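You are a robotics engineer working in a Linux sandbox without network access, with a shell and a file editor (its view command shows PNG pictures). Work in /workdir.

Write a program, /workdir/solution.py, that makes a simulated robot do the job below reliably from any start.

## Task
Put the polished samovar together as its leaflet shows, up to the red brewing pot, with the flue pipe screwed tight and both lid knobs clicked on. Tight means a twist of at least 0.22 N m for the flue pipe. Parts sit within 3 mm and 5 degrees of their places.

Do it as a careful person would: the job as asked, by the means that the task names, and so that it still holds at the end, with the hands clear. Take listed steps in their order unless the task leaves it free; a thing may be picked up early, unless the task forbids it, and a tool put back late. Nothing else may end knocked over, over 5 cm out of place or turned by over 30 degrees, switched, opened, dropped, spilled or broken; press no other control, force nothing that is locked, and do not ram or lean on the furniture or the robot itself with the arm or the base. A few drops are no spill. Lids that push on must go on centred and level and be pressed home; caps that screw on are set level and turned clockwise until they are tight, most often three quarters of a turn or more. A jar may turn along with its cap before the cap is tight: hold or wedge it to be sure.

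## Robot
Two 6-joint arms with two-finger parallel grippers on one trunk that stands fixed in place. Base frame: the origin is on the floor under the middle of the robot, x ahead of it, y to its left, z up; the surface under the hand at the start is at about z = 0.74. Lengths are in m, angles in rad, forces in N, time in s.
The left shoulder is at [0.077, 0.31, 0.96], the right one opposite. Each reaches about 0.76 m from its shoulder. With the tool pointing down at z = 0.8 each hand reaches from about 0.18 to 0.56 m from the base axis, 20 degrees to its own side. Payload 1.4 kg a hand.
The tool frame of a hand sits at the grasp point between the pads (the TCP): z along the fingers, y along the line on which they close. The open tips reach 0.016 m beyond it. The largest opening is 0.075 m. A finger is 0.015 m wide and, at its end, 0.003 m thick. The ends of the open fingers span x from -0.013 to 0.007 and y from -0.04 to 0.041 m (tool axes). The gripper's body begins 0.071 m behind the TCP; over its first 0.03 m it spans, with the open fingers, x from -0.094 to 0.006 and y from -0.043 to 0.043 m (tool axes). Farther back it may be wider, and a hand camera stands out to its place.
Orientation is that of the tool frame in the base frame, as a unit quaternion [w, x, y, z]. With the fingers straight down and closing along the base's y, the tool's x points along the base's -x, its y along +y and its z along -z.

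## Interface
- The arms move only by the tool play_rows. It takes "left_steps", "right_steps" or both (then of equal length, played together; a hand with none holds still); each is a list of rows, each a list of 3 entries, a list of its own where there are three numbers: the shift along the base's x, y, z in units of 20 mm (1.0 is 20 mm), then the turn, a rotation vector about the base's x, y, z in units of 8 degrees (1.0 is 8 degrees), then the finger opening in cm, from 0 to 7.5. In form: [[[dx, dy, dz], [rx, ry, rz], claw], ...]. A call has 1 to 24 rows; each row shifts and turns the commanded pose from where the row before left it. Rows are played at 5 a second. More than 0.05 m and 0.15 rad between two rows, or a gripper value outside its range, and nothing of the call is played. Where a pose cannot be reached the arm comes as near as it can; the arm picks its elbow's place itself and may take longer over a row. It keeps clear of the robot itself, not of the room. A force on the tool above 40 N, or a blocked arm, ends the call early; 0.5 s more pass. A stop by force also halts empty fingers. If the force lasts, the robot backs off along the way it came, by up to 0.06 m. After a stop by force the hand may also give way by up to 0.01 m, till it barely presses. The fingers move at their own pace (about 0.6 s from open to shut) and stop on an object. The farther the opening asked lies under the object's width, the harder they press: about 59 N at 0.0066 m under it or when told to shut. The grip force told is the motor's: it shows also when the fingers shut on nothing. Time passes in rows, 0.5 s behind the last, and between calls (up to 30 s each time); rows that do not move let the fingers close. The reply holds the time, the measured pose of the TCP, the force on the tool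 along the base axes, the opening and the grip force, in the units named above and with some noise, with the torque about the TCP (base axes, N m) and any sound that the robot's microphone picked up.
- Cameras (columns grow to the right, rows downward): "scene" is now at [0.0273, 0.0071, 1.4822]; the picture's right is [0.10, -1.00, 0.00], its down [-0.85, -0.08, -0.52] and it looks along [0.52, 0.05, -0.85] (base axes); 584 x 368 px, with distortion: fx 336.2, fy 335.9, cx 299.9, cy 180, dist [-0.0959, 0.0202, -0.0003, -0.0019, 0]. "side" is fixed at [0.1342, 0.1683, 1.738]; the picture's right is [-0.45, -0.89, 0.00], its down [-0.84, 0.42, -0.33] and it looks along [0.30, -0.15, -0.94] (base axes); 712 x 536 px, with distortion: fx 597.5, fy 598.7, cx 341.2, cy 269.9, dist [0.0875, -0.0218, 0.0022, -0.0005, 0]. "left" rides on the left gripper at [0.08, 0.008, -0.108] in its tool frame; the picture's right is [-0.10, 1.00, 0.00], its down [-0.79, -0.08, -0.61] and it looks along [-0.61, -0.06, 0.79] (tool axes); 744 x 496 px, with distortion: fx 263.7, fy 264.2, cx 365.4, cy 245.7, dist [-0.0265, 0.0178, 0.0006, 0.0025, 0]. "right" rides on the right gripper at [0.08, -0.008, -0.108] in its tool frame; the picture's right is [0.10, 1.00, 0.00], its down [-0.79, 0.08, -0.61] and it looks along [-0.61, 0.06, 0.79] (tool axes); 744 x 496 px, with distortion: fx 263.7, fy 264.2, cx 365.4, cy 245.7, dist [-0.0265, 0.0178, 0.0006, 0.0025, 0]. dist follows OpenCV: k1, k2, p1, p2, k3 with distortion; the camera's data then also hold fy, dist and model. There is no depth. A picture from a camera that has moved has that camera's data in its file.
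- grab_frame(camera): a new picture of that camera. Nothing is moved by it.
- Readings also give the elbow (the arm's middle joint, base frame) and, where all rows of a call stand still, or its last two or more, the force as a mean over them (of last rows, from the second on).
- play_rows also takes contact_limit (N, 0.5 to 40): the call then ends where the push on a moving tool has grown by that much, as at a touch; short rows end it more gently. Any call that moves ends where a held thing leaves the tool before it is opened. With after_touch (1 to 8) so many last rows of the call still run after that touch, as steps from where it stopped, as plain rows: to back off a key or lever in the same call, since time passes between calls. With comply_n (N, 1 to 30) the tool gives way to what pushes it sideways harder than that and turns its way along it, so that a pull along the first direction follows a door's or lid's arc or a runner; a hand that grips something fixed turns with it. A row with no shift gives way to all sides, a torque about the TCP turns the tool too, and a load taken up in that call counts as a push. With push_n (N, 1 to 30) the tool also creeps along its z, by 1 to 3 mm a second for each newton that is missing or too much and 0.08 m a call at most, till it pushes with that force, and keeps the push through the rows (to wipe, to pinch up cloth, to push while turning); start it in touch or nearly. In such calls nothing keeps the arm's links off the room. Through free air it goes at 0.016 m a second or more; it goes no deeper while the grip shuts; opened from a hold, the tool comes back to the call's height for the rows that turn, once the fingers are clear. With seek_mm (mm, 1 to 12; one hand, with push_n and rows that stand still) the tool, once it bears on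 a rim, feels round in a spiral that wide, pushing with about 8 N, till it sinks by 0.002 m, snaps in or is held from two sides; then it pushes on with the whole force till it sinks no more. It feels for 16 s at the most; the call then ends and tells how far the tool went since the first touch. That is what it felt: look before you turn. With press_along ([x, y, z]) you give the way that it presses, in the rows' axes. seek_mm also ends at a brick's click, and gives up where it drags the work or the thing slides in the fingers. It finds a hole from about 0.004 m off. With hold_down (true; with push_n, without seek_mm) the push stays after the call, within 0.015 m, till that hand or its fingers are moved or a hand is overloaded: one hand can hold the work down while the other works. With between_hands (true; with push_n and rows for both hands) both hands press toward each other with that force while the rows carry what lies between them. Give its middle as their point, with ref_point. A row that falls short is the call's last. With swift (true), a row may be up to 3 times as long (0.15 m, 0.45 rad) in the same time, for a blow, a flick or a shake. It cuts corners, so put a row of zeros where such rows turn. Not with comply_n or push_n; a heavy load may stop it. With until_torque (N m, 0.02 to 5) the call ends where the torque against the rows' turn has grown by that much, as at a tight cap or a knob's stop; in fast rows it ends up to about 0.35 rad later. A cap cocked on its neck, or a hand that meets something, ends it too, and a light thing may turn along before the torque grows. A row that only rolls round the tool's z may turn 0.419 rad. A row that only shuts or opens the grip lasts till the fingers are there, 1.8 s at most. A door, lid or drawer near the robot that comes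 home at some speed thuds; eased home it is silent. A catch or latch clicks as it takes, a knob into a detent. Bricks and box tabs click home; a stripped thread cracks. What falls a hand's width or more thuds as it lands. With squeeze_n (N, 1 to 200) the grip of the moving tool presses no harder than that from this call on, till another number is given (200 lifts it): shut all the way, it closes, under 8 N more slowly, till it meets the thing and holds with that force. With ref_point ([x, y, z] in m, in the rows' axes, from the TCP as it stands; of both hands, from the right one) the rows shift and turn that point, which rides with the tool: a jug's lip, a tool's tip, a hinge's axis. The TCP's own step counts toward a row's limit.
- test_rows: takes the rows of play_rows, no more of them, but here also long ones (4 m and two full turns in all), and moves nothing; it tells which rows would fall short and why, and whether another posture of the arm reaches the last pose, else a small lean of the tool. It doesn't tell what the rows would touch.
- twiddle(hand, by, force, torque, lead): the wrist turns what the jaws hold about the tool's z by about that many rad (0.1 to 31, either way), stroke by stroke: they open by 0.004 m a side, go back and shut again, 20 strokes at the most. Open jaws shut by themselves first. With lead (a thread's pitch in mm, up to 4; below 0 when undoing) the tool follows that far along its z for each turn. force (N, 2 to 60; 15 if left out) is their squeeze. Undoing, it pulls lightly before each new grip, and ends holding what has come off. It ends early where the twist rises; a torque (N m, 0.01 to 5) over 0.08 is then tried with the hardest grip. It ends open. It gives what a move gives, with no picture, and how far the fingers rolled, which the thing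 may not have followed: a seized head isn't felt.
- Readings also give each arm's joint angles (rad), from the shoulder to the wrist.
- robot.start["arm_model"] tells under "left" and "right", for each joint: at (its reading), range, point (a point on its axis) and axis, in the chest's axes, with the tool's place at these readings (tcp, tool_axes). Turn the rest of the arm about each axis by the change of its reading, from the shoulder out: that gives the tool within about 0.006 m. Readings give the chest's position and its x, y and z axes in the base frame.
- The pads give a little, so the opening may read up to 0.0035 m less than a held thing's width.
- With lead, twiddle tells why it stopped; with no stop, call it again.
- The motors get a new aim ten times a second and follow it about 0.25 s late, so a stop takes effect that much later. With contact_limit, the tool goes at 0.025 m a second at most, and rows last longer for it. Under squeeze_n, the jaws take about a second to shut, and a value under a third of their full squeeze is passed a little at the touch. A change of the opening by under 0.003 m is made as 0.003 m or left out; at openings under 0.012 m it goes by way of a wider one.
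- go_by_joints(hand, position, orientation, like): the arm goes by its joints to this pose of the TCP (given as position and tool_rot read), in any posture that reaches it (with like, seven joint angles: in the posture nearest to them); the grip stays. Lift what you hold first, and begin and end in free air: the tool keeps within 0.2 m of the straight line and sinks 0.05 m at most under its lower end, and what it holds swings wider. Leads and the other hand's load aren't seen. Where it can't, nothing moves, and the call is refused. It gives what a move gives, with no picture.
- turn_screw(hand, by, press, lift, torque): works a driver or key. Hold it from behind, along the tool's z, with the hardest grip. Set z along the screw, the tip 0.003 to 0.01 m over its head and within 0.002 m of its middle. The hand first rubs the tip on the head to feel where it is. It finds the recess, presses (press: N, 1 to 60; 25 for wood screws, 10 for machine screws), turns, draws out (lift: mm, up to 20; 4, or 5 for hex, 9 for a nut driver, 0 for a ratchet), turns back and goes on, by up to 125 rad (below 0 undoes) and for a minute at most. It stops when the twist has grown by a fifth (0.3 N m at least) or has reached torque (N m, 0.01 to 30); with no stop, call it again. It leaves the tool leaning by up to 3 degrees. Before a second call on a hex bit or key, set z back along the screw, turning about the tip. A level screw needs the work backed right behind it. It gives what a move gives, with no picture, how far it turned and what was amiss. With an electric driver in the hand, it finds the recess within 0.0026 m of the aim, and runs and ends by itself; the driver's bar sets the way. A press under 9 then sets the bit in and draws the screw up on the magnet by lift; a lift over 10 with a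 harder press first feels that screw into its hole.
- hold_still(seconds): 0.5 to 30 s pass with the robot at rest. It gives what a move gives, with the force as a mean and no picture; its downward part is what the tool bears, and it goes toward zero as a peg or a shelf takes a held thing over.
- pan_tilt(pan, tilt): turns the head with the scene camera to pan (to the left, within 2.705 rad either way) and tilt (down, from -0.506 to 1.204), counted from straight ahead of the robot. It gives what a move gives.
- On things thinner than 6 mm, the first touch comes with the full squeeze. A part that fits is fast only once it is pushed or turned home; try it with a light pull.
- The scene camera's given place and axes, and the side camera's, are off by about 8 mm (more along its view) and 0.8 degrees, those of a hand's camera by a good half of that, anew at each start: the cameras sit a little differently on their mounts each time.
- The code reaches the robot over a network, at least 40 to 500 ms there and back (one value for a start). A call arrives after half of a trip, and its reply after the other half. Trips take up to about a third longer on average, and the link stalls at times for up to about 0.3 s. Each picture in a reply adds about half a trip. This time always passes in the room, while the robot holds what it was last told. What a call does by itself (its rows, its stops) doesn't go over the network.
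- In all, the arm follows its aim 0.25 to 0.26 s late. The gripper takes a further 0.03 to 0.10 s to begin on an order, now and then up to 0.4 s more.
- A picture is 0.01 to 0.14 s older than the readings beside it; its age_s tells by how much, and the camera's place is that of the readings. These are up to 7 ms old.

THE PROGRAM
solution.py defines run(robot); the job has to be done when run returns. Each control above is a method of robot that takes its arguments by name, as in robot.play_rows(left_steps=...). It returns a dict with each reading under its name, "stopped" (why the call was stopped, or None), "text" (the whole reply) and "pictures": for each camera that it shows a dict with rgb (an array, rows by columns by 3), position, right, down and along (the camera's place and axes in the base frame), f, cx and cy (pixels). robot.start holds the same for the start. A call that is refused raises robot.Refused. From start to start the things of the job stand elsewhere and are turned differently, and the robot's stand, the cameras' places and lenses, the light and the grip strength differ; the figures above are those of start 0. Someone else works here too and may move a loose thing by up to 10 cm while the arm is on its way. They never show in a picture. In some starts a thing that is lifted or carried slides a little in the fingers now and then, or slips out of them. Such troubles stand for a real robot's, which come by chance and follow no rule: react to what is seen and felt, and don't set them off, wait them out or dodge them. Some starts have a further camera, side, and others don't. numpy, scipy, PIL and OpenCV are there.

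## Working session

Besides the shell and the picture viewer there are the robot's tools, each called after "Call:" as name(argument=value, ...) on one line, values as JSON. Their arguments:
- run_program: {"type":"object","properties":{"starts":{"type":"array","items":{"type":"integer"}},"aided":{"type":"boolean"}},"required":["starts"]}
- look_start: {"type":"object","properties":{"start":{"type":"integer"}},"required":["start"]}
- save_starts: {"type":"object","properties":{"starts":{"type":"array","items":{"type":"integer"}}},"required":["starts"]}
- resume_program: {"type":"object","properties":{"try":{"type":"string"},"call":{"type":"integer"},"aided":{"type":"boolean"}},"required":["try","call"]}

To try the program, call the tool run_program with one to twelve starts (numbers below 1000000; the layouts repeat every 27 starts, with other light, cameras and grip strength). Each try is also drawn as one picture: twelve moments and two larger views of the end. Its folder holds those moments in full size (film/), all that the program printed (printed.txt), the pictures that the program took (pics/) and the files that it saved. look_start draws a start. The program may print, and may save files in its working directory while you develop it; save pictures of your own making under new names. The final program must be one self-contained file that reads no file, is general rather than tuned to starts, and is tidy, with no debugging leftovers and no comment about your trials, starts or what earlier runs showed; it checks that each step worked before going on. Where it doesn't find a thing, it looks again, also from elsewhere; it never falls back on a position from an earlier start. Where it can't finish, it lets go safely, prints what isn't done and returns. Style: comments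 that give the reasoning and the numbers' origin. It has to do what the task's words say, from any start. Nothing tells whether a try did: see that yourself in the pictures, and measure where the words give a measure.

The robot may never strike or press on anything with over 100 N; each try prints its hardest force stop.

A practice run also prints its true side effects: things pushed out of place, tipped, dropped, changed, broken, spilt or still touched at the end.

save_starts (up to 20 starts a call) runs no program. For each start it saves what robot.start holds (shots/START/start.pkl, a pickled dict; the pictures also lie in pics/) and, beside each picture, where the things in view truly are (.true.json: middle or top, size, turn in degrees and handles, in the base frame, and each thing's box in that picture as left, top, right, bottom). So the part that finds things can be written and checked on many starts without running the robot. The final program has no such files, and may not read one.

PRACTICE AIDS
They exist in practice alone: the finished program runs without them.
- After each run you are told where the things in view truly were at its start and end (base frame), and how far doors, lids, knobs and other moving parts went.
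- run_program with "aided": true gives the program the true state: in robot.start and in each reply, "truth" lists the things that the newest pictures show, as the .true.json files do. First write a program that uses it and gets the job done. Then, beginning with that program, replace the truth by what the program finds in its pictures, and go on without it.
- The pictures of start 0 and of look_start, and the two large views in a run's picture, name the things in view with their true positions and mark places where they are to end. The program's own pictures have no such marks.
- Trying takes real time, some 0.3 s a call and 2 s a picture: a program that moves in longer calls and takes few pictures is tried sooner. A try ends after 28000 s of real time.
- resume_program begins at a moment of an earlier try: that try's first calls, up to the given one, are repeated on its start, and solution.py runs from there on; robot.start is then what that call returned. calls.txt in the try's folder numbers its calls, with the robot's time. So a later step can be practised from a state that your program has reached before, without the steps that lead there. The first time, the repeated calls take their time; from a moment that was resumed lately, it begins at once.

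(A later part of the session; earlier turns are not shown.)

```bash
cd /workdir && ls && ls -la src tools exp && wc -l src/*
```

```text
exp
pics
runs
shots
solution.py
src
start0
sub.py
tmp
tools
exp:
total 56
drwxr-xr-x  2 agent agent 4096 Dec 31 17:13 .
drwxr-xr-x 10 agent agent 4096 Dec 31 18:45 ..
-rw-r--r--  1 agent agent 4542 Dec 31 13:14 base.py
-rw-r--r--  1 agent agent 5167 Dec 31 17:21 dev.py
-rw-r--r--  1 agent agent 2665 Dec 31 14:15 e1.py
-rw-r--r--  1 agent agent 2702 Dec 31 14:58 e2.py
-rw-r--r--  1 agent agent 2870 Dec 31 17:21 e3.py
-rw-r--r--  1 agent agent  417 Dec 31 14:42 logbot.py
-rw-r--r--  1 agent agent 5841 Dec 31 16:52 models.py
-rw-r--r--  1 agent agent 4662 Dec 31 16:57 params.json

src:
total 128
drwxr-xr-x  2 agent agent  4096 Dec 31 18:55 .
drwxr-xr-x 10 agent agent  4096 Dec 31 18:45 ..
-rw-r--r--  1 agent agent  2506 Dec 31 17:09 a_math.py
-rw-r--r--  1 agent agent 10679 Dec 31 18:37 b_solid.py
-rw-r--r--  1 agent agent  5244 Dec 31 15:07 c_arm.py
-rw-r--r--  1 agent agent  5746 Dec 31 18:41 d_shapes.py
-rw-r--r--  1 agent agent 11116 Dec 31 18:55 e_picture.py
-rw-r--r--  1 agent agent 12411 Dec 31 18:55 f_world.py
-rw-r--r--  1 agent agent  6336 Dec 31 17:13 g_motion.py
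-rw-r--r--  1 agent agent  5614 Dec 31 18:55 h_parts.py
-rw-r--r--  1 agent agent  9816 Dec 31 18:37 i_space.py
-rw-r--r--  1 agent agent  5126 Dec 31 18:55 j_a_search.py
-rw-r--r--  1 agent agent  1965 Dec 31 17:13 j_eyes.py
-rw-r--r--  1 agent agent  6570 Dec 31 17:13 k_work.py
-rw-r--r--  1 agent agent 11798 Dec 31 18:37 m_job.py

tools:
total 72
drwxr-xr-x  2 agent agent 4096 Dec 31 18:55 .
drwxr-xr-x 10 agent agent 4096 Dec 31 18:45 ..
-rw-r--r--  1 agent agent 2688 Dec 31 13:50 ba.py
-rw-r--r--  1 agent agent 4771 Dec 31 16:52 ba2.py
-rw-r--r--  1 agent agent  216 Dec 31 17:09 dry.sh
-rw-r--r--  1 agent agent 1508 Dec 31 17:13 fake.py
-rw-r--r--  1 agent agent 1897 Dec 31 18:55 fs.py
-rw-r--r--  1 agent agent  798 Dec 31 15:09 lay.py
-rw-r--r--  1 agent agent  498 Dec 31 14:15 mk.py
-rw-r--r--  1 agent agent  634 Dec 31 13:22 mont.py
-rw-r--r--  1 agent agent 1268 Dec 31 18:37 off.py
-rw-r--r--  1 agent agent 1399 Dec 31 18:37 pres.py
-rw-r--r--  1 agent agent  116 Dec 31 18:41 pres.sh
-rw-r--r--  1 agent agent  583 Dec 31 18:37 pres2.py
-rw-r--r--  1 agent agent 2839 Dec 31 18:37 snap.py
-rw-r--r--  1 agent agent 4372 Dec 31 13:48 vis0.py
  113 src/a_math.py
  216 src/b_solid.py
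  106 src/c_arm.py
  104 src/d_shapes.py
  194 src/e_picture.py
  260 src/f_world.py
  127 src/g_motion.py
  111 src/h_parts.py
  204 src/i_space.py
   91 src/j_a_search.py
   45 src/j_eyes.py
  151 src/k_work.py
  237 src/m_job.py
 1959 total
```

```bash
cd /workdir && cat src/a_math.py src/b_solid.py src/c_arm.py
```

```text
import dataclasses
import functools
import itertools

import cv2
import numpy as np
from scipy.spatial import ConvexHull, cKDTree
from scipy.spatial.transform import Rotation

MM = 1e-3
DEG = np.pi / 180
TABLE_Z = 0.74
EX, EY, EZ = np.eye(3)


# ----------------------------------------------------------------------------
# Poses (4 x 4 matrices) and small changes of them ([shift, rotation vector])
# ----------------------------------------------------------------------------

def rot_x(a):
    c, s = np.cos(a), np.sin(a)
    return np.array([[1, 0, 0], [0, c, -s], [0, s, c]])


def rot_y(a):
    c, s = np.cos(a), np.sin(a)
    return np.array([[c, 0, s], [0, 1, 0], [-s, 0, c]])


def rot_z(a):
    c, s = np.cos(a), np.sin(a)
    return np.array([[c, -s, 0], [s, c, 0], [0, 0, 1]])


def rot_of(vector):
    return cv2.Rodrigues(np.array(vector, float))[0]


def vector_of(rot):
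    return Rotation.from_matrix(rot).as_rotvec()


def pose(rot=np.eye(3), at=(0, 0, 0)):
    out = np.eye(4)
    out[:3, :3], out[:3, 3] = rot, at
    return out


def inverse(T):
    return pose(T[:3, :3].T, -T[:3, :3].T @ T[:3, 3])


def apply(T, points):
    return np.asarray(points) @ T[:3, :3].T + T[:3, 3]


def shifted(T, by):
    return pose(T[:3, :3], T[:3, 3] + by)


def nudged(T, change):
    """T after a small change given in T's own axes."""
    return T @ pose(rot_of(change[3:]), change[:3])


def change_between(A, B):
    """The change that `nudged` needs to get from A to B."""
    D = inverse(A) @ B
    return np.concatenate([D[:3, 3], vector_of(D[:3, :3])])


def skew(v):
    return np.array([[0, -v[2], v[1]], [v[2], 0, -v[0]], [-v[1], v[0], 0]])


def adjoint(T):
    """Expresses a small change of the frame T as a change of the frame it is given in."""
    out = np.zeros((6, 6))
    out[:3, :3] = out[3:, 3:] = T[:3, :3]
    out[:3, 3:] = skew(T[:3, 3]) @ T[:3, :3]
    return out


def length(v):
    return np.sqrt(np.square(v).sum(-1))


def unit(v):
    v = np.asarray(v, float)
    return v / (length(v)[..., None] + 1e-12)


def angle_between(a, b):
    return np.arccos(np.clip(unit(a) @ unit(b), -1, 1))


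def wrap(angle, period=2 * np.pi):
    return (angle + period / 2) % period - period / 2


def bearing(v):
    return np.arctan2(v[1], v[0])


def swing(a, b):
    """The shortest rotation that takes direction a to direction b."""
    return rot_of(unit(np.cross(a, b)) * angle_between(a, b))


def ramp(x, zero, one):
    return np.clip((x - zero) / (one - zero), 0, 1)


# ----------------------------------------------------------------------------
# Solids. One description serves for seeing (edges, rays) and for clearance.
# ----------------------------------------------------------------------------

ROOM, TABLE, BRASS, STEEL, TIN, BLACK, RED, WOOD, HAND, WHITE = range(10)
FAR = 9.0
CREASE = np.cos(38 * DEG)  # faces that meet more sharply than this show a line


class Lathe:
    """A turned solid. `profile` is its closed (r, z) outline in mm, anticlockwise.
    A third entry in a corner names another finish for the face that begins there."""

    def __init__(self, finish, profile, at=(0, 0, 0), axis=EZ):
        self.frame = pose(swing(EZ, np.add(axis, 1e-9 * EX)), np.array(at) * MM)
        self.back = inverse(self.frame)
        self.corner = np.array([p[:2] for p in profile], float) * MM
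        self.finish = np.array([p[2] if len(p) > 2 else finish for p in profile])
        self.side = np.roll(self.corner, -1, 0) - self.corner
        self.normal = unit(self.side[:, ::-1] * [1, -1])
        self.real = self.corner[:, 0] * 2 + self.side[:, 0] > 1e-6  # not the axis itself
        mid = (self.corner[:, 1].min() + self.corner[:, 1].max()) / 2
        self.centre = apply(self.frame, mid * EZ)
        self.radius = length(self.corner - [0, mid]).max()

    def _spun(self, rz, turn):
        r, z = np.broadcast_to(rz, (len(turn), 2)).T
        return np.column_stack([r * np.cos(turn), r * np.sin(turn), z])

    def hit(self, eye, rays):
        """Distance along each ray to the solid, and the finish there."""
        o, d = apply(self.back, eye), rays @ self.frame[:3, :3]
        (r0, z0), (dr, dz) = self.corner[self.real].T, self.side[self.real].T
        flat = np.abs(dz) < 1e-6
        dd, od = np.square(d[:, :2]).sum(1)[:, None], (d[:, :2] @ o[:2])[:, None]
        oo, up = o[:2] @ o[:2], d[:, 2:] + 1e-12
        # A face is the cone r = k0 + k1 * t along the ray, or a flat ring.
        slope = dr / np.where(flat, 1, dz)
        k0, k1 = r0 + slope * (o[2] - z0), slope * up
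        a, b, c = dd - k1 * k1 + 1e-14, od - k0 * k1, oo - k0 * k0
        root = b * b - a * c
        t = (-b - np.sign(dz) * np.sqrt(np.abs(root))) / a  # the root at which the ray enters
        along = np.where(root > 0, (o[2] + t * up - z0) / np.where(flat, 1, dz), -1)
        t[:, flat] = level = (z0[flat] - o[2]) / up
        along[:, flat] = (np.sqrt(np.abs(oo + level * (2 * od + level * dd))) - r0[flat]) / dr[flat]
        t[(along < 0) | (along > 1) | (t < 0)] = FAR
        return t.min(1), self.finish[self.real][t.argmin(1)]

    def distance(self, points):
        """Signed distance, negative inside."""
        p = apply(self.back, points)
        (r0, z0), (dr, dz) = self.corner[self.real].T, self.side[self.real].T
        r, z = np.hypot(p[:, 0], p[:, 1])[:, None] - r0, p[:, 2:] - z0
        s = np.clip((r * dr + z * dz) / (dr * dr + dz * dz), 0, 1)
        crossed = ((z >= 0) != (z >= dz)) & (r < dr * z / (dz + 1e-12))
        return np.hypot(r - s * dr, z - s * dz).min(1) * (1 - 2 * (crossed.sum(1) % 2))

    def edges(self, eye, spacing):
        """Points and directions of the outlines and creases that face the eye."""
        o = apply(self.back, eye)
        reach, toward = np.hypot(o[0], o[1]) + 1e-9, bearing(o)
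        # A face is turned to the eye where nr * reach * cos(turn - toward) > bound.
        nr = self.normal[:, 0]
        bound = ((self.corner - [0, o[2]]) * self.normal).sum(1)
        points, ways = [np.zeros((0, 3))], [np.zeros((0, 3))]
        for i, corner in enumerate(self.corner):
            if corner[0] > 0:
                turn = np.linspace(0, 2 * np.pi, int(2 * np.pi * corner[0] / spacing) + 3, False)
                ahead = reach * np.cos(turn - toward)
                this, last = nr[i] * ahead > bound[i], nr[i - 1] * ahead > bound[i - 1]
                shows = (self.normal[i] @ self.normal[i - 1] < CREASE
                         or self.finish[i] != self.finish[i - 1])
                convex = self.normal[i - 1] @ self.side[i] < 0
                turn = turn[(this != last) & convex | this & last & shows]
                points.append(self._spun(corner, turn))
                ways.append(self._spun((1, 0), turn + np.pi / 2))
            if self.real[i] and abs(bound[i]) < abs(nr[i]) * reach:
                count = int(length(self.side[i]) / spacing + 0.5)
                steps = (np.arange(count)[:, None] + 0.5) / max(count, 1)
                for sign in (-1, 1):
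                    turn = np.full(count, toward + sign * np.arccos(bound[i] / (nr[i] * reach)))
                    points.append(self._spun(corner + steps * self.side[i], turn))
                    ways.append(self._spun(unit(self.side[i]), turn))
        return apply(self.frame, np.vstack(points)), np.vstack(ways) @ self.frame[:3, :3].T

    def surface(self, spacing):
        rings = [corner + s * side
                 for corner, side in zip(self.corner[self.real], self.side[self.real])
                 for s in np.linspace(0, 1, int(length(side) / spacing) + 1, False)]
        return apply(self.frame, np.vstack([
            self._spun(ring, np.linspace(0, 2 * np.pi, int(2 * np.pi * ring[0] / spacing) + 4, False))
            for ring in rings]))


class Hull:
    """The convex solid round some corners, given in mm."""

    def __init__(self, finish, corners):
        self.finish = finish
        corners = np.array(corners, float) * MM
        hull = ConvexHull(corners)
        planes = hull.equations
        self.planes = planes[np.unique(planes.round(6), axis=0, return_index=True)[1]]
        self.triangles = corners[hull.simplices]
        seams = [(i, j, *np.delete(hull.simplices[i], k))
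                 for i, row in enumerate(hull.neighbors) for k, j in enumerate(row)
                 if i < j and planes[i, :3] @ planes[j, :3] < 0.99999]
        one, other, start, end = np.array(seams).T
        self.one, self.other = planes[one], planes[other]
        self.start, self.side = corners[start], corners[end] - corners[start]
        self.centre = (corners.min(0) + corners.max(0)) / 2
        self.radius = length(corners - self.centre).max()

    def hit(self, eye, rays):
        rate = rays @ self.planes[:, :3].T + 1e-12
        t = -(self.planes @ np.append(eye, 1)) / rate
        enter, leave = np.where(rate < 0, t, -FAR).max(1), np.where(rate > 0, t, FAR).min(1)
        return np.where((enter < leave) & (enter > 0), enter, FAR), np.full(len(rays), self.finish)

    def distance(self, points):
        return np.maximum((points @ self.planes[:, :3].T + self.planes[:, 3]).max(1),
                          length(points - self.centre) - self.radius)

    def edges(self, eye, spacing):
        one, other = self.one @ np.append(eye, 1) > 0, self.other @ np.append(eye, 1) > 0
        sharp = (self.one * self.other)[:, :3].sum(1) < CREASE
        counts = (length(self.side) / spacing + 0.5).astype(int) * ((one != other) | one & sharp)
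        seam = np.repeat(np.arange(len(counts)), counts)
        steps = (np.arange(len(seam)) - (counts.cumsum() - counts)[seam] + 0.5) / counts[seam]
        return self.start[seam] + steps[:, None] * self.side[seam], unit(self.side[seam])

    def surface(self, spacing):
        points = []
        for corners in self.triangles:
            n = int(length(corners - np.roll(corners, 1, 0)).max() / spacing) + 1
            shares = [(i, j, n - i - j) for i in range(n + 1) for j in range(n + 1 - i)]
            points.append(np.array(shares) / n @ corners)
        return np.vstack(points)


def box(finish, xs, ys, zs):
    return Hull(finish, list(itertools.product(xs, ys, zs)))


def rod(finish, start, end, radius, end_radius=None):
    way = np.subtract(end, start)
    return Lathe(finish, [(0, 0), (radius, 0), (end_radius or radius, length(way)), (0, length(way))],
                 start, unit(way))


class Shape:
    """A rigid body made of solids. The `rough` ones only hide and obstruct: their edges are not used."""

    def __init__(self, *exact, rough=()):
        self.exact = exact
        self.solids = solids = (*exact, *rough)
        self.centre = max(solids, key=lambda s: s.radius).centre
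        self.radius = max(length(s.centre - self.centre) + s.radius for s in solids)

    def skin(self):
        return thinned(np.vstack([s.surface(min(5 * MM, s.radius / 2) + s.radius / 50)
                                  for s in self.solids]), 3 * MM)

    def coarse_skin(self):
        return thinned(self.skin, max(self.radius / 6, 4 * MM))

    def hit(self, eye, rays):
        t, finish = np.full(len(rays), FAR), np.full(len(rays), ROOM)
        for solid in self.solids:
            near = passing(eye, rays, solid.centre, solid.radius)
            if len(near):
                here, what = solid.hit(eye, rays[near])
                first = here < t[near]
                t[near[first]], finish[near[first]] = here[first], what[first]
        return t, finish

    def distance(self, points, within):
        """Signed distance of each point, exact only where it is under `within`."""
        out = np.full(len(points), FAR)
        for solid in self.solids:
            near = np.flatnonzero(length(points - solid.centre) < solid.radius + within)
            if len(near):
                out[near] = np.minimum(out[near], solid.distance(points[near]))
        return out

    def edges(self, eye, spacing):
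        points, ways = zip(*(s.edges(eye, spacing) for s in self.exact))
        return np.vstack(points), np.vstack(ways)


def thinned(points, cell):
    return points[np.unique(np.floor(points / cell + 0.25).astype(int), axis=0, return_index=True)[1]]


def passing(eye, rays, centre, radius):
    """Indices of the (unit) rays that meet a sphere."""
    gap = np.square(centre - eye).sum() - radius ** 2
    return np.flatnonzero(rays @ (centre - eye) > (np.sqrt(gap) if gap > 0 else -FAR))


def cast(eye, rays, placed):
    """First hit of each ray among (shape, pose) pairs: distance, finish, index of the pair."""
    t = np.clip((TABLE_Z - 2 * MM - eye[2]) / np.minimum(rays[:, 2], -1e-6), 0, FAR)
    finish, owner = np.where(t < 1.2, TABLE, ROOM), np.full(len(rays), -1)
    t[:] = FAR
    for k, (shape, T) in enumerate(placed):
        near = passing(eye, rays, apply(T, shape.centre), shape.radius)
        if len(near):
            here, what = shape.hit(apply(inverse(T), eye), rays[near] @ T[:3, :3])
            first = here < t[near]
            t[near[first]], finish[near[first]], owner[near[first]] = here[first], what[first], k
    return t, finish, owner


# ----------------------------------------------------------------------------
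# The arms' geometry (from robot.start["arm_model"], with all joints at zero)
# ----------------------------------------------------------------------------

SIDES = {"left": 1, "right": -1}
UPPER_ARM, FOREARM, WRIST = 0.264, np.array([-0.06, 0, 0.245]), 0.074
TOOL = np.array([0.044, 0, 0.1663])  # from where the last two axes cross to the TCP
LINKS = [0.02 * EX, UPPER_ARM * EZ, FOREARM, WRIST * EZ, 0 * EZ, TOOL]
JOINTS = [(rot_z, 2), (rot_y, 1), (rot_y, 1), (rot_y, 1), (rot_x, 0), (rot_z, 2)]
# The first joint is kept to the front, the second off the trunk's plate, and the elbow short of
# straight (0.24), where it would flip.
JOINT_LOW = np.array([-1.75, -1.536, 0.50, -1.536, -1.536, -2.059])
JOINT_HIGH = np.array([1.75, 1.62, 2.75, 1.536, 1.536, 2.059])
DOWN = np.diag([-1.0, 1.0, -1.0])


def shoulder(side):
    return np.array([0.06, 0.3 * SIDES[side], 0.96])


def joints_read(side, reply):
    """The six moving joints, with the same signs for both arms."""
    j, s = reply[side + "_joint angles"], -SIDES[side]
    return np.array([s * j[0], j[1], j[3], j[4], s * (j[5] - np.pi / 2), s * j[6]])


def chain(side, q):
    """The frames behind the six joints, then the tool's."""
    rot, at, frames = np.eye(3), shoulder(side), []
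    for (turn, _), angle, link in zip(JOINTS, q, LINKS):
        rot = rot @ turn(angle)
        frames.append(pose(rot, at))
        at = at + rot @ link
    return frames + [pose(rot, at)]


def forward(side, q):
    return chain(side, q)[-1]


def jacobian(frames):
    """Change of the tool, in its own axes, for each rad of each joint."""
    axes = np.array([T[:3, k] for T, (_, k) in zip(frames, JOINTS)])
    levers = frames[-1][:3, 3] - np.array(frames)[:-1, :3, 3]
    rot = frames[-1][:3, :3]
    return np.hstack([np.cross(axes, levers) @ rot, axes @ rot]).T


def joints_for(side, T):
    """The elbow-up posture that puts the tool at T; out of range where there is none."""
    x, y, z = T[:3, 3] - T[:3, :3] @ TOOL - shoulder(side)
    heading = np.arctan2(y, x)
    rot = rot_z(-heading) @ T[:3, :3]
    pitch = (np.arctan2(rot[0, 2], rot[2, 2]) + 1) % (2 * np.pi) - 1
    out, up = np.hypot(x, y) - 0.02 - WRIST * np.sin(pitch), z - WRIST * np.cos(pitch)
    fore = np.hypot(FOREARM[0], FOREARM[2])
    cos = (out * out + up * up - UPPER_ARM ** 2 - fore ** 2) / (2 * UPPER_ARM * fore)
    bend = np.arccos(max(cos, -1)) if cos < 1 else 1 - cos
    lift = np.arctan2(out, up) - np.arctan2(fore * np.sin(bend), UPPER_ARM + fore * np.cos(bend))
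    elbow = bend - np.arctan2(FOREARM[0], FOREARM[2])
    return np.array([heading, lift, elbow, pitch - lift - elbow,
                     np.arctan2(-rot[1, 2], np.hypot(rot[1, 0], rot[1, 1])),
                     np.arctan2(rot[1, 0], rot[1, 1])])


def slack(q):
    """How far the nearest joint is from the end of its range."""
    return min((q - JOINT_LOW).min(), (JOINT_HIGH - q).min())


def gravity_torques(frames, load):
    """N m on each joint from rough link masses, and from `load` kg at the TCP."""
    at = np.array(frames)[:, :3, 3]
    weights = [(1, 1.2, (at[1] + at[2]) / 2), (2, 1.0, (at[2] + at[3]) / 2), (3, 0.8, at[4]),
               (5, 0.9, apply(frames[6], [-0.044, 0, -0.11])), (5, load, at[6])]
    torques = np.zeros(6)
    for link, kg, centre in weights:
        for j in range(1, link + 1):
            axis, lever = frames[j][:3, JOINTS[j][1]], centre - at[j]
            torques[j] += 9.81 * kg * (lever[0] * axis[1] - lever[1] * axis[0])
    return torques


def _finger(sign):
    """A finger in the tool's frame (mm), with its pad at y = 0; measured in the hand cameras."""
    def level(z, front, back, inner, outer):
        return [(x, sign * y, z) for x in (front, back) for y in (inner, outer)]
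    tip, bend, root = (level(15.4, 6.4, -5, 0, 3), level(-6.2, 6.4, -23.4, 0.2, 6.3),
                       level(-40, 7.2, -55.3, 2.8, 17.7))
    base = [Hull(HAND, level(-39, 8, -56, 2, 19) + level(-52, 9, -94, 2, 24) + level(-62, 9, -94, 2, 24))]
    slide = box(HAND, (-14, 9), (-48, 24), (-71, -55)) if sign > 0 else box(HAND, (-94, -74), (-24, 48), (-71, -55))
    return Shape(Hull(HAND, tip + bend), Hull(HAND, bend + root), rough=base + [slide])


FINGERS = {sign: _finger(sign) for sign in (-1, 1)}
PALM = Shape(rough=[box(HAND, (-95, 7), (-50, 50), (-87, -64)), rod(HAND, (-44, 0, -87), (-44, 0, -186), 30),
                    box(HAND, (-92, -72), (-22, 22), (-105, -87))])
CAMERA_STALK = Shape(rough=[rod(HAND, (-16, 0, -116), (72, 0, -116), 12), box(HAND, (70, 104), (-22, 22), (-134, -99))])
# The links in their joints' frames, as (joint, from, to, radius) in mm.
LIMBS = [(0, (0, 0, -60), (20, 0, 0), 55), (1, (0, 0, 0), (0, 0, 264), 50), (2, (0, 0, 0), (-60, 0, 60), 50),
         (2, (-60, 0, 60), (-60, 0, 245), 40), (3, (0, 0, -10), (0, 0, 45), 48), (3, (-80, 0, 74), (-35, 0, 74), 38)]
LIMB_SHAPES = [(j, Shape(rough=[rod(HAND, a - 0.6 * r * unit(np.subtract(b, a)),
                                    b + 0.6 * r * unit(np.subtract(b, a)), r)])) for j, a, b, r in LIMBS]
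TRUNK = Shape(rough=[box(HAND, (-80, 166), (-415, 415), (862, 895)), rod(HAND, (-40, 0, 895), (-40, 0, 1400), 45)])
```

```bash
cd /workdir && cat src/d_shapes.py src/e_picture.py
```

```text
# ----------------------------------------------------------------------------
# The parts' shapes (mm), as measured in close views of the hand cameras. Each
# stands on z = 0 and is turned as the leaflet's view from above shows it.
# ----------------------------------------------------------------------------

def tube(finish, knots):
    """Rods through (x, y, z, radius) knots."""
    return [rod(finish, a[:3], b[:3], a[3], b[3]) for a, b in zip(knots, knots[1:])]


def foot_shape():
    plate = [(0, 9), (56, 9), (60, 10.9), (60, 14.8), (42.2, 19.9), (28.3, 26.7), (29, 28.5), (29, 30), (22, 30),
             (22, 38.1), (20.1, 40.1), (4.7, 40.1, STEEL), (4.7, 71, STEEL), (3.7, 72, STEEL), (0, 72)]
    pad = [(0, 0), (5.8, 0), (8.4, 3), (8.4, 10), (0, 10)]
    return Shape(Lathe(BRASS, plate), *(Lathe(BLACK, pad, 46.2 * rot_z(k * np.pi / 2) @ EX) for k in range(4)))


def ring_shape():
    return Shape(Lathe(BRASS, [(23.4, 0), (27, 0), (27, 24), (23.4, 24), (22.8, 22), (22.8, 2)]))


def urn_shape():
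    outside = [(6, 7), (28.5, 7), (29.5, 0), (33, 0), (33, 7.6), (48.4, 12.9), (54.7, 21.6), (58.5, 39.7),
               (58.5, 100.8), (59.2, 101), (59.2, 109), (60, 110), (60, 112)]
    inside = [(r, z, TIN) for r, z in ((56.4, 112), (56.2, 42), (51, 25), (44, 16), (30, 11))] + [(6, 11, BLACK)]
    hook = ([(53.5, 71.8), (77.4, 81.5), (77.4, 97.8), (53.5, 97.8)],
            list(itertools.product((77.4, 84.7), (81.5, 87))), list(itertools.product((84.7, 91), (81.5, 97.8))))
    hooks = [Hull(BRASS, [(sx * x, sy * y, z) for x, z in piece for y in (19.7, 22.3)])
             for piece in hook for sx in (-1, 1) for sy in (-1, 1)]
    barrel = [(0, 21.8), (7.4, 21.8), (9.4, 23.8), (9.4, 46.2), (6.3, 46.2), (5.8, 44.7), (5.8, 25), (0, 25)]
    spout = [(0, -93, 33.5, 3.6), (0, -102.5, 33.5, 3.6), (0, -108.4, 28.6, 3.6), (0, -111.2, 17.3, 3.6)]
    return Shape(Lathe(BRASS, outside + inside), *hooks, Lathe(BRASS, barrel, (0, -86, 0)),
                 rod(BRASS, (0, -56, 33.5), (0, -79, 33.5), 5.1), *tube(BRASS, spout))


def pipe_shape():
    return Shape(Lathe(STEEL, [(0, 20, BLACK), (5, 20, BLACK), (5, 0), (17, 0), (17, 134), (16, 136),
                               (14.4, 136, BLACK), (14.4, 30, BLACK), (0, 30)]))


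def handle_shape():
    """Unlike the others it lies along z, with its middle at 0."""
    half = [(8.5, 7.1), (7.9, 13), (5.7, 18.2)]
    return Shape(Lathe(BLACK, [(0, -27, BRASS), (2.8, -27, BRASS), (2.8, -18.2), *((r, -z) for r, z in half[::-1]),
                               *half, (2.8, 18.2, BRASS), (2.8, 27, BRASS), (0, 27)]))


def key_shape():
    stem = [(0, 0), (3.8, 0), (4.8, 1), (4.8, 19), (8.5, 19), (8.5, 20.7), (4, 23.2), (0, 23.2)]
    loop = [(2.3, -2.4), (7.2, -2.4), (7.2, 2.4), (2.3, 2.4)]
    return Shape(Lathe(BRASS, stem), *(Lathe(BRASS, loop, (x, 0, z), EY) for x, z in ((-8.4, 36.9), (8.4, 36.9), (0, 47.8))),
                 box(BRASS, (-4.1, 4.1), (-2.4, 2.4), (22, 43)))


def lid_shape():
    plate = [(18.4, 9.3), (49, 4), (49, 0), (53, 0), (53, 6), (60, 6), (60, 8.3), (40, 11.6), (22, 16), (22, 26), (18.4, 26)]
    pin = [(0, 9), (6.4, 9), (6.4, 13), (2.6, 13), (2.6, 20.5), (1.9, 21.5), (0, 21.5)]
    return Shape(Lathe(BRASS, plate), Lathe(BRASS, pin, (-44, 0, 0)), Lathe(BRASS, pin, (44, 0, 0)))


def knob_shape():
    return Shape(Lathe(BLACK, [(0, 0), (6.4, 0), (8.6, 7), (8.9, 13), (8.2, 16.5), (4.5, 18.8), (0, 19)]))


def crown_shape():
    return Shape(Lathe(BRASS, [(18.3, 0), (22.9, 0), (22.9, 16.5), (29.4, 19.2), (30, 29), (28.3, 29), (27, 22), (17.7, 22)]))


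def pot_shape():
    outside = [(0, 0), (25, 0), (25, 8.2), (30.9, 15), (33.9, 23), (35.2, 31), (33.3, 40), (29.7, 48), (22, 54.9), (22, 58)]
    inside = [(r, z, TIN) for r, z in ((19, 58), (19, 52), (32, 36), (30, 18), (20, 4), (0, 4))]
    spout = [(-33, 0, 23.6, 7.4), (-45.3, 0, 30.6, 5.4), (-50.4, 0, 46.1, 4.1), (-57.8, 0, 53.6, 3.4)]
    bow = [(x, 0, z, 3.6) for x, z in ((29, 45.5), (44.8, 49.5), (53.9, 45.3), (56.3, 35.3), (53, 27.7), (45.8, 24), (32, 20.6))]
    return Shape(Lathe(RED, outside + inside), *tube(RED, spout), *tube(RED, bow))


def cap_shape():
    return Shape(Lathe(RED, [(0, 0), (16.5, 0), (16.5, 7), (23, 7), (23, 8.4), (13, 13), (4.8, 14.7), (6.3, 18),
                             (7.3, 22), (7.5, 26), (4.4, 28.5), (0, 29)]))


def holder_shape():
    """The handles lie in its forks, at x = 0 and x = 60."""
    fork = ((-11.9, -3.7, 23.6), (-3.7, 3.7, 13.6), (3.7, 11.9, 23.6))
    return Shape(box(WOOD, (-92, 92), (-32, 32), (0, 4.5)), box(WOOD, (-87.6, -48.2), (-19.8, 19.8), (4.5, 26)),
                 *(box(WOOD, (x + a, x + b), (sy * 19.7, sy * 23.4), (4.5, top))
                   for a, b, top in fork for x in (0, 60) for sy in (-1, 1)))


def leaflet_shape():
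    """A board that faces -x and leans back by 28 degrees. Its most colourful drawings serve as marks."""
    def on_board(right, up, out):
        return rot_y(28 * DEG) @ [-out, -right, up]

    def drawing(finish, right, up, half_width, half_height):
        return Hull(finish, [on_board(right + half_width * np.cos(a), up + half_height * np.sin(a), out)
                             for a in np.arange(10) * np.pi / 5 for out in (0, 0.3 + 0.3 * (finish == RED))])
    brass = [(-151, 216, 40, 22), (-50, 233, 14, 12), (50, 227, 14, 14), (-50, 156, 15, 9), (151, 146, 15, 13),
             (49, 43, 17, 27), (151, 61, 24, 24)]
    red = [(49, 80, 10, 10), (151, 61, 14, 14), (-52, 54, 12, 9), (-52, 23, 20, 12), (-152, 68, 7, 7)]
    board = Hull(WHITE, [on_board(*corner) for corner in itertools.product((-210, 210), (3, 302), (0, -5))])
    return Shape(*(drawing(BRASS, *mark) for mark in brass), *(drawing(RED, *mark) for mark in red), rough=[board])


# ----------------------------------------------------------------------------
# Pictures, and fitting a shape's edges to them
# ----------------------------------------------------------------------------

# Mean and spread of each finish in (log brightness, yellowness, redness), with the table top as white.
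LOOKS, LOOKS_SPREAD = np.array([
    [(-0.3, 0.03, 0.03), (0.45, 0.07, 0.07)],  # room
    [(-0.1, 0, 0), (0.22, 0.02, 0.02)],  # table
    [(-0.35, 0.46, 0.22), (0.5, 0.1, 0.12)],  # brass
    [(-0.6, -0.035, -0.02), (0.42, 0.035, 0.03)],  # steel
    [(-1.15, 0.05, 0.04), (0.45, 0.06, 0.06)],  # tin
    [(-1.25, 0.03, 0.06), (0.35, 0.06, 0.06)],  # black
    [(-0.75, 0.02, 0.68), (0.45, 0.06, 0.25)],  # red
    [(-0.4, 0.2, 0.2), (0.3, 0.04, 0.05)],  # wood
    [(-1.2, -0.02, 0), (0.4, 0.06, 0.06)],  # hand
    [(0, 0.02, 0.01), (0.25, 0.04, 0.04)],  # white
]).transpose(1, 0, 2)


class Picture:
    def __init__(self, data, camera=None):
        self.camera = camera
        self.rgb = rgb = data["rgb"].astype(np.float32)
        self.size = np.array(rgb.shape[1::-1])
        self.focal = np.array([data["f"], data.get("fy", data["f"])])
        self.middle = np.array([data["cx"], data["cy"]])
        self.dist = np.array(data.get("dist", np.zeros(5)), float)
        axes = np.column_stack([data["right"], data["down"], data["along"]])
        self.told = pose(Rotation.from_matrix(axes).as_matrix(), data["position"])
        r, g, b = np.moveaxis(cv2.GaussianBlur(rgb, (0, 0), 0.55) / self._white(), -1, 0)
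        grey = 0.3 * r + 0.59 * g + 0.11 * b
        self.plain = np.dstack([grey, g - b, r - g])
        self.looks = np.dstack([np.log(grey + 0.03), (g - b) / (grey + 0.1), (r - g) / (grey + 0.1)])

    def _white(self):
        """The commonest pale colour where the table should be."""
        pixels = self.grid(8)
        rays = self.rays(pixels) @ self.told[:3, :3].T
        spots = on_level(self.told[:3, 3], rays, TABLE_Z)
        colours = self.rgb[pixels[:, 1], pixels[:, 0]]
        pale = (colours.min(1) > np.maximum(0.65 * colours.max(1), 70)) & (colours.max(1) < 250)
        table = pale & (np.abs(spots[:, :2] - [0.48, 0.2]) < [0.25, 0.55]).all(1)
        colours = colours[table if table.sum() > 150 else pale if pale.any() else slice(None)]
        level = colours.sum(1)
        return np.median(colours[level >= np.median(level)], 0) + 1

    def likeness(self):
        """An image for each finish, 0 to 1: how well it explains a pixel, against the finish that does so best."""
        odds = np.empty((len(LOOKS), *self.looks.shape[:2]), np.float32)
        for image, mean, sigma in zip(odds, LOOKS, LOOKS_SPREAD):
            off = np.square(cv2.transform(self.looks, np.column_stack([np.diag(1 / sigma), -mean / sigma])))
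            image[:] = np.square(np.square(5 / (5 + cv2.transform(off, np.ones((1, 3)))))) / sigma.prod()
        return odds / odds.max(0)

    def grid(self, step):
        return np.mgrid[0:self.size[1]:step, 0:self.size[0]:step].reshape(2, -1).T[:, ::-1]

    def project(self, points):
        """Pixels of points given in the camera's frame."""
        xy = np.clip(points[..., :2] / np.maximum(points[..., 2:], 1e-3), -2, 2)
        x, y, r2 = xy[..., 0], xy[..., 1], np.square(xy).sum(-1)
        k1, k2, p1, p2, k3 = self.dist
        bent = np.stack([2 * p1 * x * y + p2 * (r2 + 2 * x * x),
                         p1 * (r2 + 2 * y * y) + 2 * p2 * x * y], -1)
        return (xy * (1 + r2 * (k1 + r2 * (k2 + r2 * k3)))[..., None] + bent) * self.focal + self.middle

    def rays(self, pixels):
        ideal = (np.asarray(pixels, float).reshape(-1, 1, 2) - self.middle) / self.focal
        xy = cv2.undistortPoints(ideal, np.eye(3), self.dist)[:, 0]
        return unit(np.column_stack([xy, np.ones(len(xy))]))

    def holds(self, pixels, border=0):
        return ((pixels >= border) & (pixels <= self.size - 1 - border)).all(-1)


def on_level(eye, rays, z):
    return eye + rays * ((z - eye[2]) / np.minimum(rays[:, 2:], -1e-6))


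def sampled(image, pixels):
    """Interpolated values of an image at an (n, m, 2) array of pixels."""
    return cv2.remap(image, pixels.astype(np.float32), None, cv2.INTER_LINEAR,
                     borderMode=cv2.BORDER_REPLICATE)


class Patch:
    """The pixels that the first `count` of the `placed` shapes should cover, and a band round them
    that should look different."""

    def __init__(self, picture, camera, placed, count):
        skin = np.vstack([apply(inverse(camera) @ T, shape.coarse_skin) for shape, T in placed[:count]])
        corners = np.clip(picture.project(skin), 0, picture.size)
        stride = max(np.sqrt(np.ptp(corners, axis=0).prod() / (500 + 5000 * placed[0][0].radius)), 0.8)
        (x0, y0), (x1, y1) = corners.min(0) - 4 * stride, corners.max(0) + 5 * stride
        grid = np.mgrid[x0:x1:stride, y0:y1:stride]
        pixels = grid.reshape(2, -1).T
        _, finish, owner = cast(camera[:3, 3], picture.rays(pixels) @ camera[:3, :3].T, placed)
        own = (owner >= 0) & (owner < count) & (finish != WHITE) & picture.holds(pixels)
        self.area = own.sum() * stride ** 2
        shares = np.bincount(finish[own], minlength=len(LOOKS))
        inner, outer = (cv2.dilate(own.reshape(grid.shape[1:]).astype(np.uint8), np.ones((k, k))).ravel() for k in (3, 7))
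        band = (outer > inner) & (finish != shares.argmax())
        # Small areas of another finish tell much, so they weigh more than their size.
        weights = own / (np.sqrt(shares[finish]) * np.sqrt(shares).sum() + 1e-9) - band / (band.sum() + 0.1 * own.sum() + 1)
        keep = own | band
        self.pixels, self.weights, self.finish = pixels[keep], weights[keep], np.where(own, finish, shares.argmax())[keep]

    def scores(self, likeness, shifts=np.zeros((1, 2))):
        """How well the patch matches at each shift; 1 at best."""
        x, y = np.clip((self.pixels[:, None] + shifts).round().astype(int), 0, np.subtract(likeness.shape[:0:-1], 1)).T
        return likeness[self.finish, y, x] @ self.weights


class Outline:
    """The edge points that the first of the `placed` shapes should show in a picture."""

    def __init__(self, picture, camera, placed):
        shape, T = placed[0]
        seen_as = inverse(camera) @ T
        pixel = length(apply(seen_as, shape.centre)) / picture.focal[0]
        self.spacing = np.clip(shape.radius / pixel / 20, 1.5, 3.5)
        local, ways = shape.edges(inverse(seen_as)[:3, 3], self.spacing * pixel)
        points = apply(seen_as, local)
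        keep = picture.holds(picture.project(points), 4) & (points[:, 2] > 0.02)
        local, points, ways = local[keep], points[keep], ways[keep] @ seen_as[:3, :3].T
        pixels, depth = picture.project(points), length(points)
        slope = np.stack([picture.project(points + 1e-5 * e) - pixels for e in np.eye(3)], -1) / 1e-5
        normals = unit(np.einsum("nij,nj->ni", slope, ways)[:, ::-1] * [1, -1])
        rate = np.einsum("ni,nij->nj", normals, slope)  # px along the normal for each m of shift

        # Rays through the point and to either side tell whether it shows, and between what.
        aside = 1.3 * rate / (np.square(rate).sum(1, keepdims=True) + 1)
        rays = unit(np.vstack([points, points - aside, points + aside])) @ camera[:3, :3].T
        t, finish, owner = (a.reshape(3, -1) for a in cast(camera[:3, 3], rays, placed))
        own = owner[1:] == 0
        covered = (t[0] < depth - 1.2 * MM) | (~own & (t[1:] < depth - 2 * MM)).any(0)
        keep = ~covered & own.any(0)

        self.local, self.pixels, self.normals = local[keep], pixels[keep], normals[keep]
        self.finish = finish[1:, keep]
        self.outward = np.sign(t[2] - t[1])[keep] * (np.abs(t[2] - t[1]) > 3 * MM)[keep]
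        rate = rate[keep] @ seen_as[:3, :3]
        self.jacobian = np.hstack([rate, np.cross(self.local, rate)])
        # The mix of the three looks that tells the two sides apart best, scaled to give 1.
        step = LOOKS[self.finish[1]] - LOOKS[self.finish[0]]
        mix = step / np.square(LOOKS_SPREAD[self.finish]).sum(0)
        power = (mix * step).sum(1)
        self.signed = power > 2.5
        self.mix = self.signed[:, None] * mix / (power[:, None] + 1e-9)

    def evidence(self, step, pick=slice(None)):
        """0 to 1: how much a step in the looks is that of the expected edge, and that of any edge."""
        expected = ramp(np.einsum("nmi,ni->nm", step, self.mix[pick]), 0.1, 0.55)
        return expected, ramp(length(step * [1, 2.5, 2.5]), 0.025, 0.14) * np.where(self.signed[pick, None], 0.3, 1)

    def best_shift(self, picture, spread):
        """The shift in pixels that lays the outline best on the picture; `spread` is its covariance."""
        reach = np.clip(3.5 * np.sqrt(np.diag(spread)), 3, 60)
        stride = np.clip(reach.max() / 20, 1, 2)
        shifts = np.mgrid[-reach[0]:reach[0]:stride, -reach[1]:reach[1]:stride].reshape(2, -1).T
        pick = slice(None, None, len(self.pixels) // 150 + 1)
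        pixels, aside = self.pixels[pick, None] + shifts, 2 * self.normals[pick, None]
        found = np.maximum(*self.evidence(sampled(picture.looks, pixels + aside) - sampled(picture.looks, pixels - aside), pick))
        score = np.average(found, 0, np.where(self.signed[pick], 1, 0.3))
        odd = np.einsum("ni,ij,nj->n", shifts, np.linalg.inv(spread + np.eye(2)), shifts)
        return shifts[np.argmax(score - 0.01 * odd)]

    def candidates(self, picture, reach):
        """Offsets along each normal at which the picture has a fitting edge, and their weights."""
        offsets = np.arange(-int(2 * reach) - 4, int(2 * reach) + 5) / 2
        line = self.pixels[:, None] + offsets[:, None] * self.normals[:, None]
        across = self.normals[:, None, ::-1] * [1, -1]
        plain, looks = (sum(sampled(image, line + k * across) for k in (-1, 0, 1)) / 3
                        for image in (picture.plain, picture.looks))
        # Colour is blurred over some pixels and brightness is not: the one picks, the other places.
        steep = length((plain[:, 2:] - plain[:, :-2]) * [1, 0.8, 0.6])
        left, mid, right = steep[:, 2:-4], steep[:, 3:-3], steep[:, 4:-2]
        wide = self.evidence(looks[:, 8:] - looks[:, :-8])[0]
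        narrow = self.evidence(looks[:, 6:-2] - looks[:, 2:-6])[1]
        weight = np.maximum(wide, narrow) * mid / (mid + 0.01 + 0.035 * plain[:, 4:-4, 0])
        weight *= (mid > left) & (mid >= right)
        exact = offsets[4:-4] + np.clip(0.25 * (right - left) / (2 * mid - left - right + 1e-9), -1, 1)
        best = np.argsort(-weight / (1 + (exact / reach) ** 2), 1)[:, :4]
        return np.take_along_axis(exact, best, 1), np.take_along_axis(weight, best, 1)


def matched(offsets, weights, expected, blur):
    """Each point's likely edge offset, and how sure the match is, at a tolerance of `blur` px."""
    near = weights * np.exp(-0.5 * np.square((offsets - expected[:, None]) / blur))
    total = near.sum(1)
    return (near * offsets).sum(1) / (total + 1e-12), total / (total + 0.15)
```

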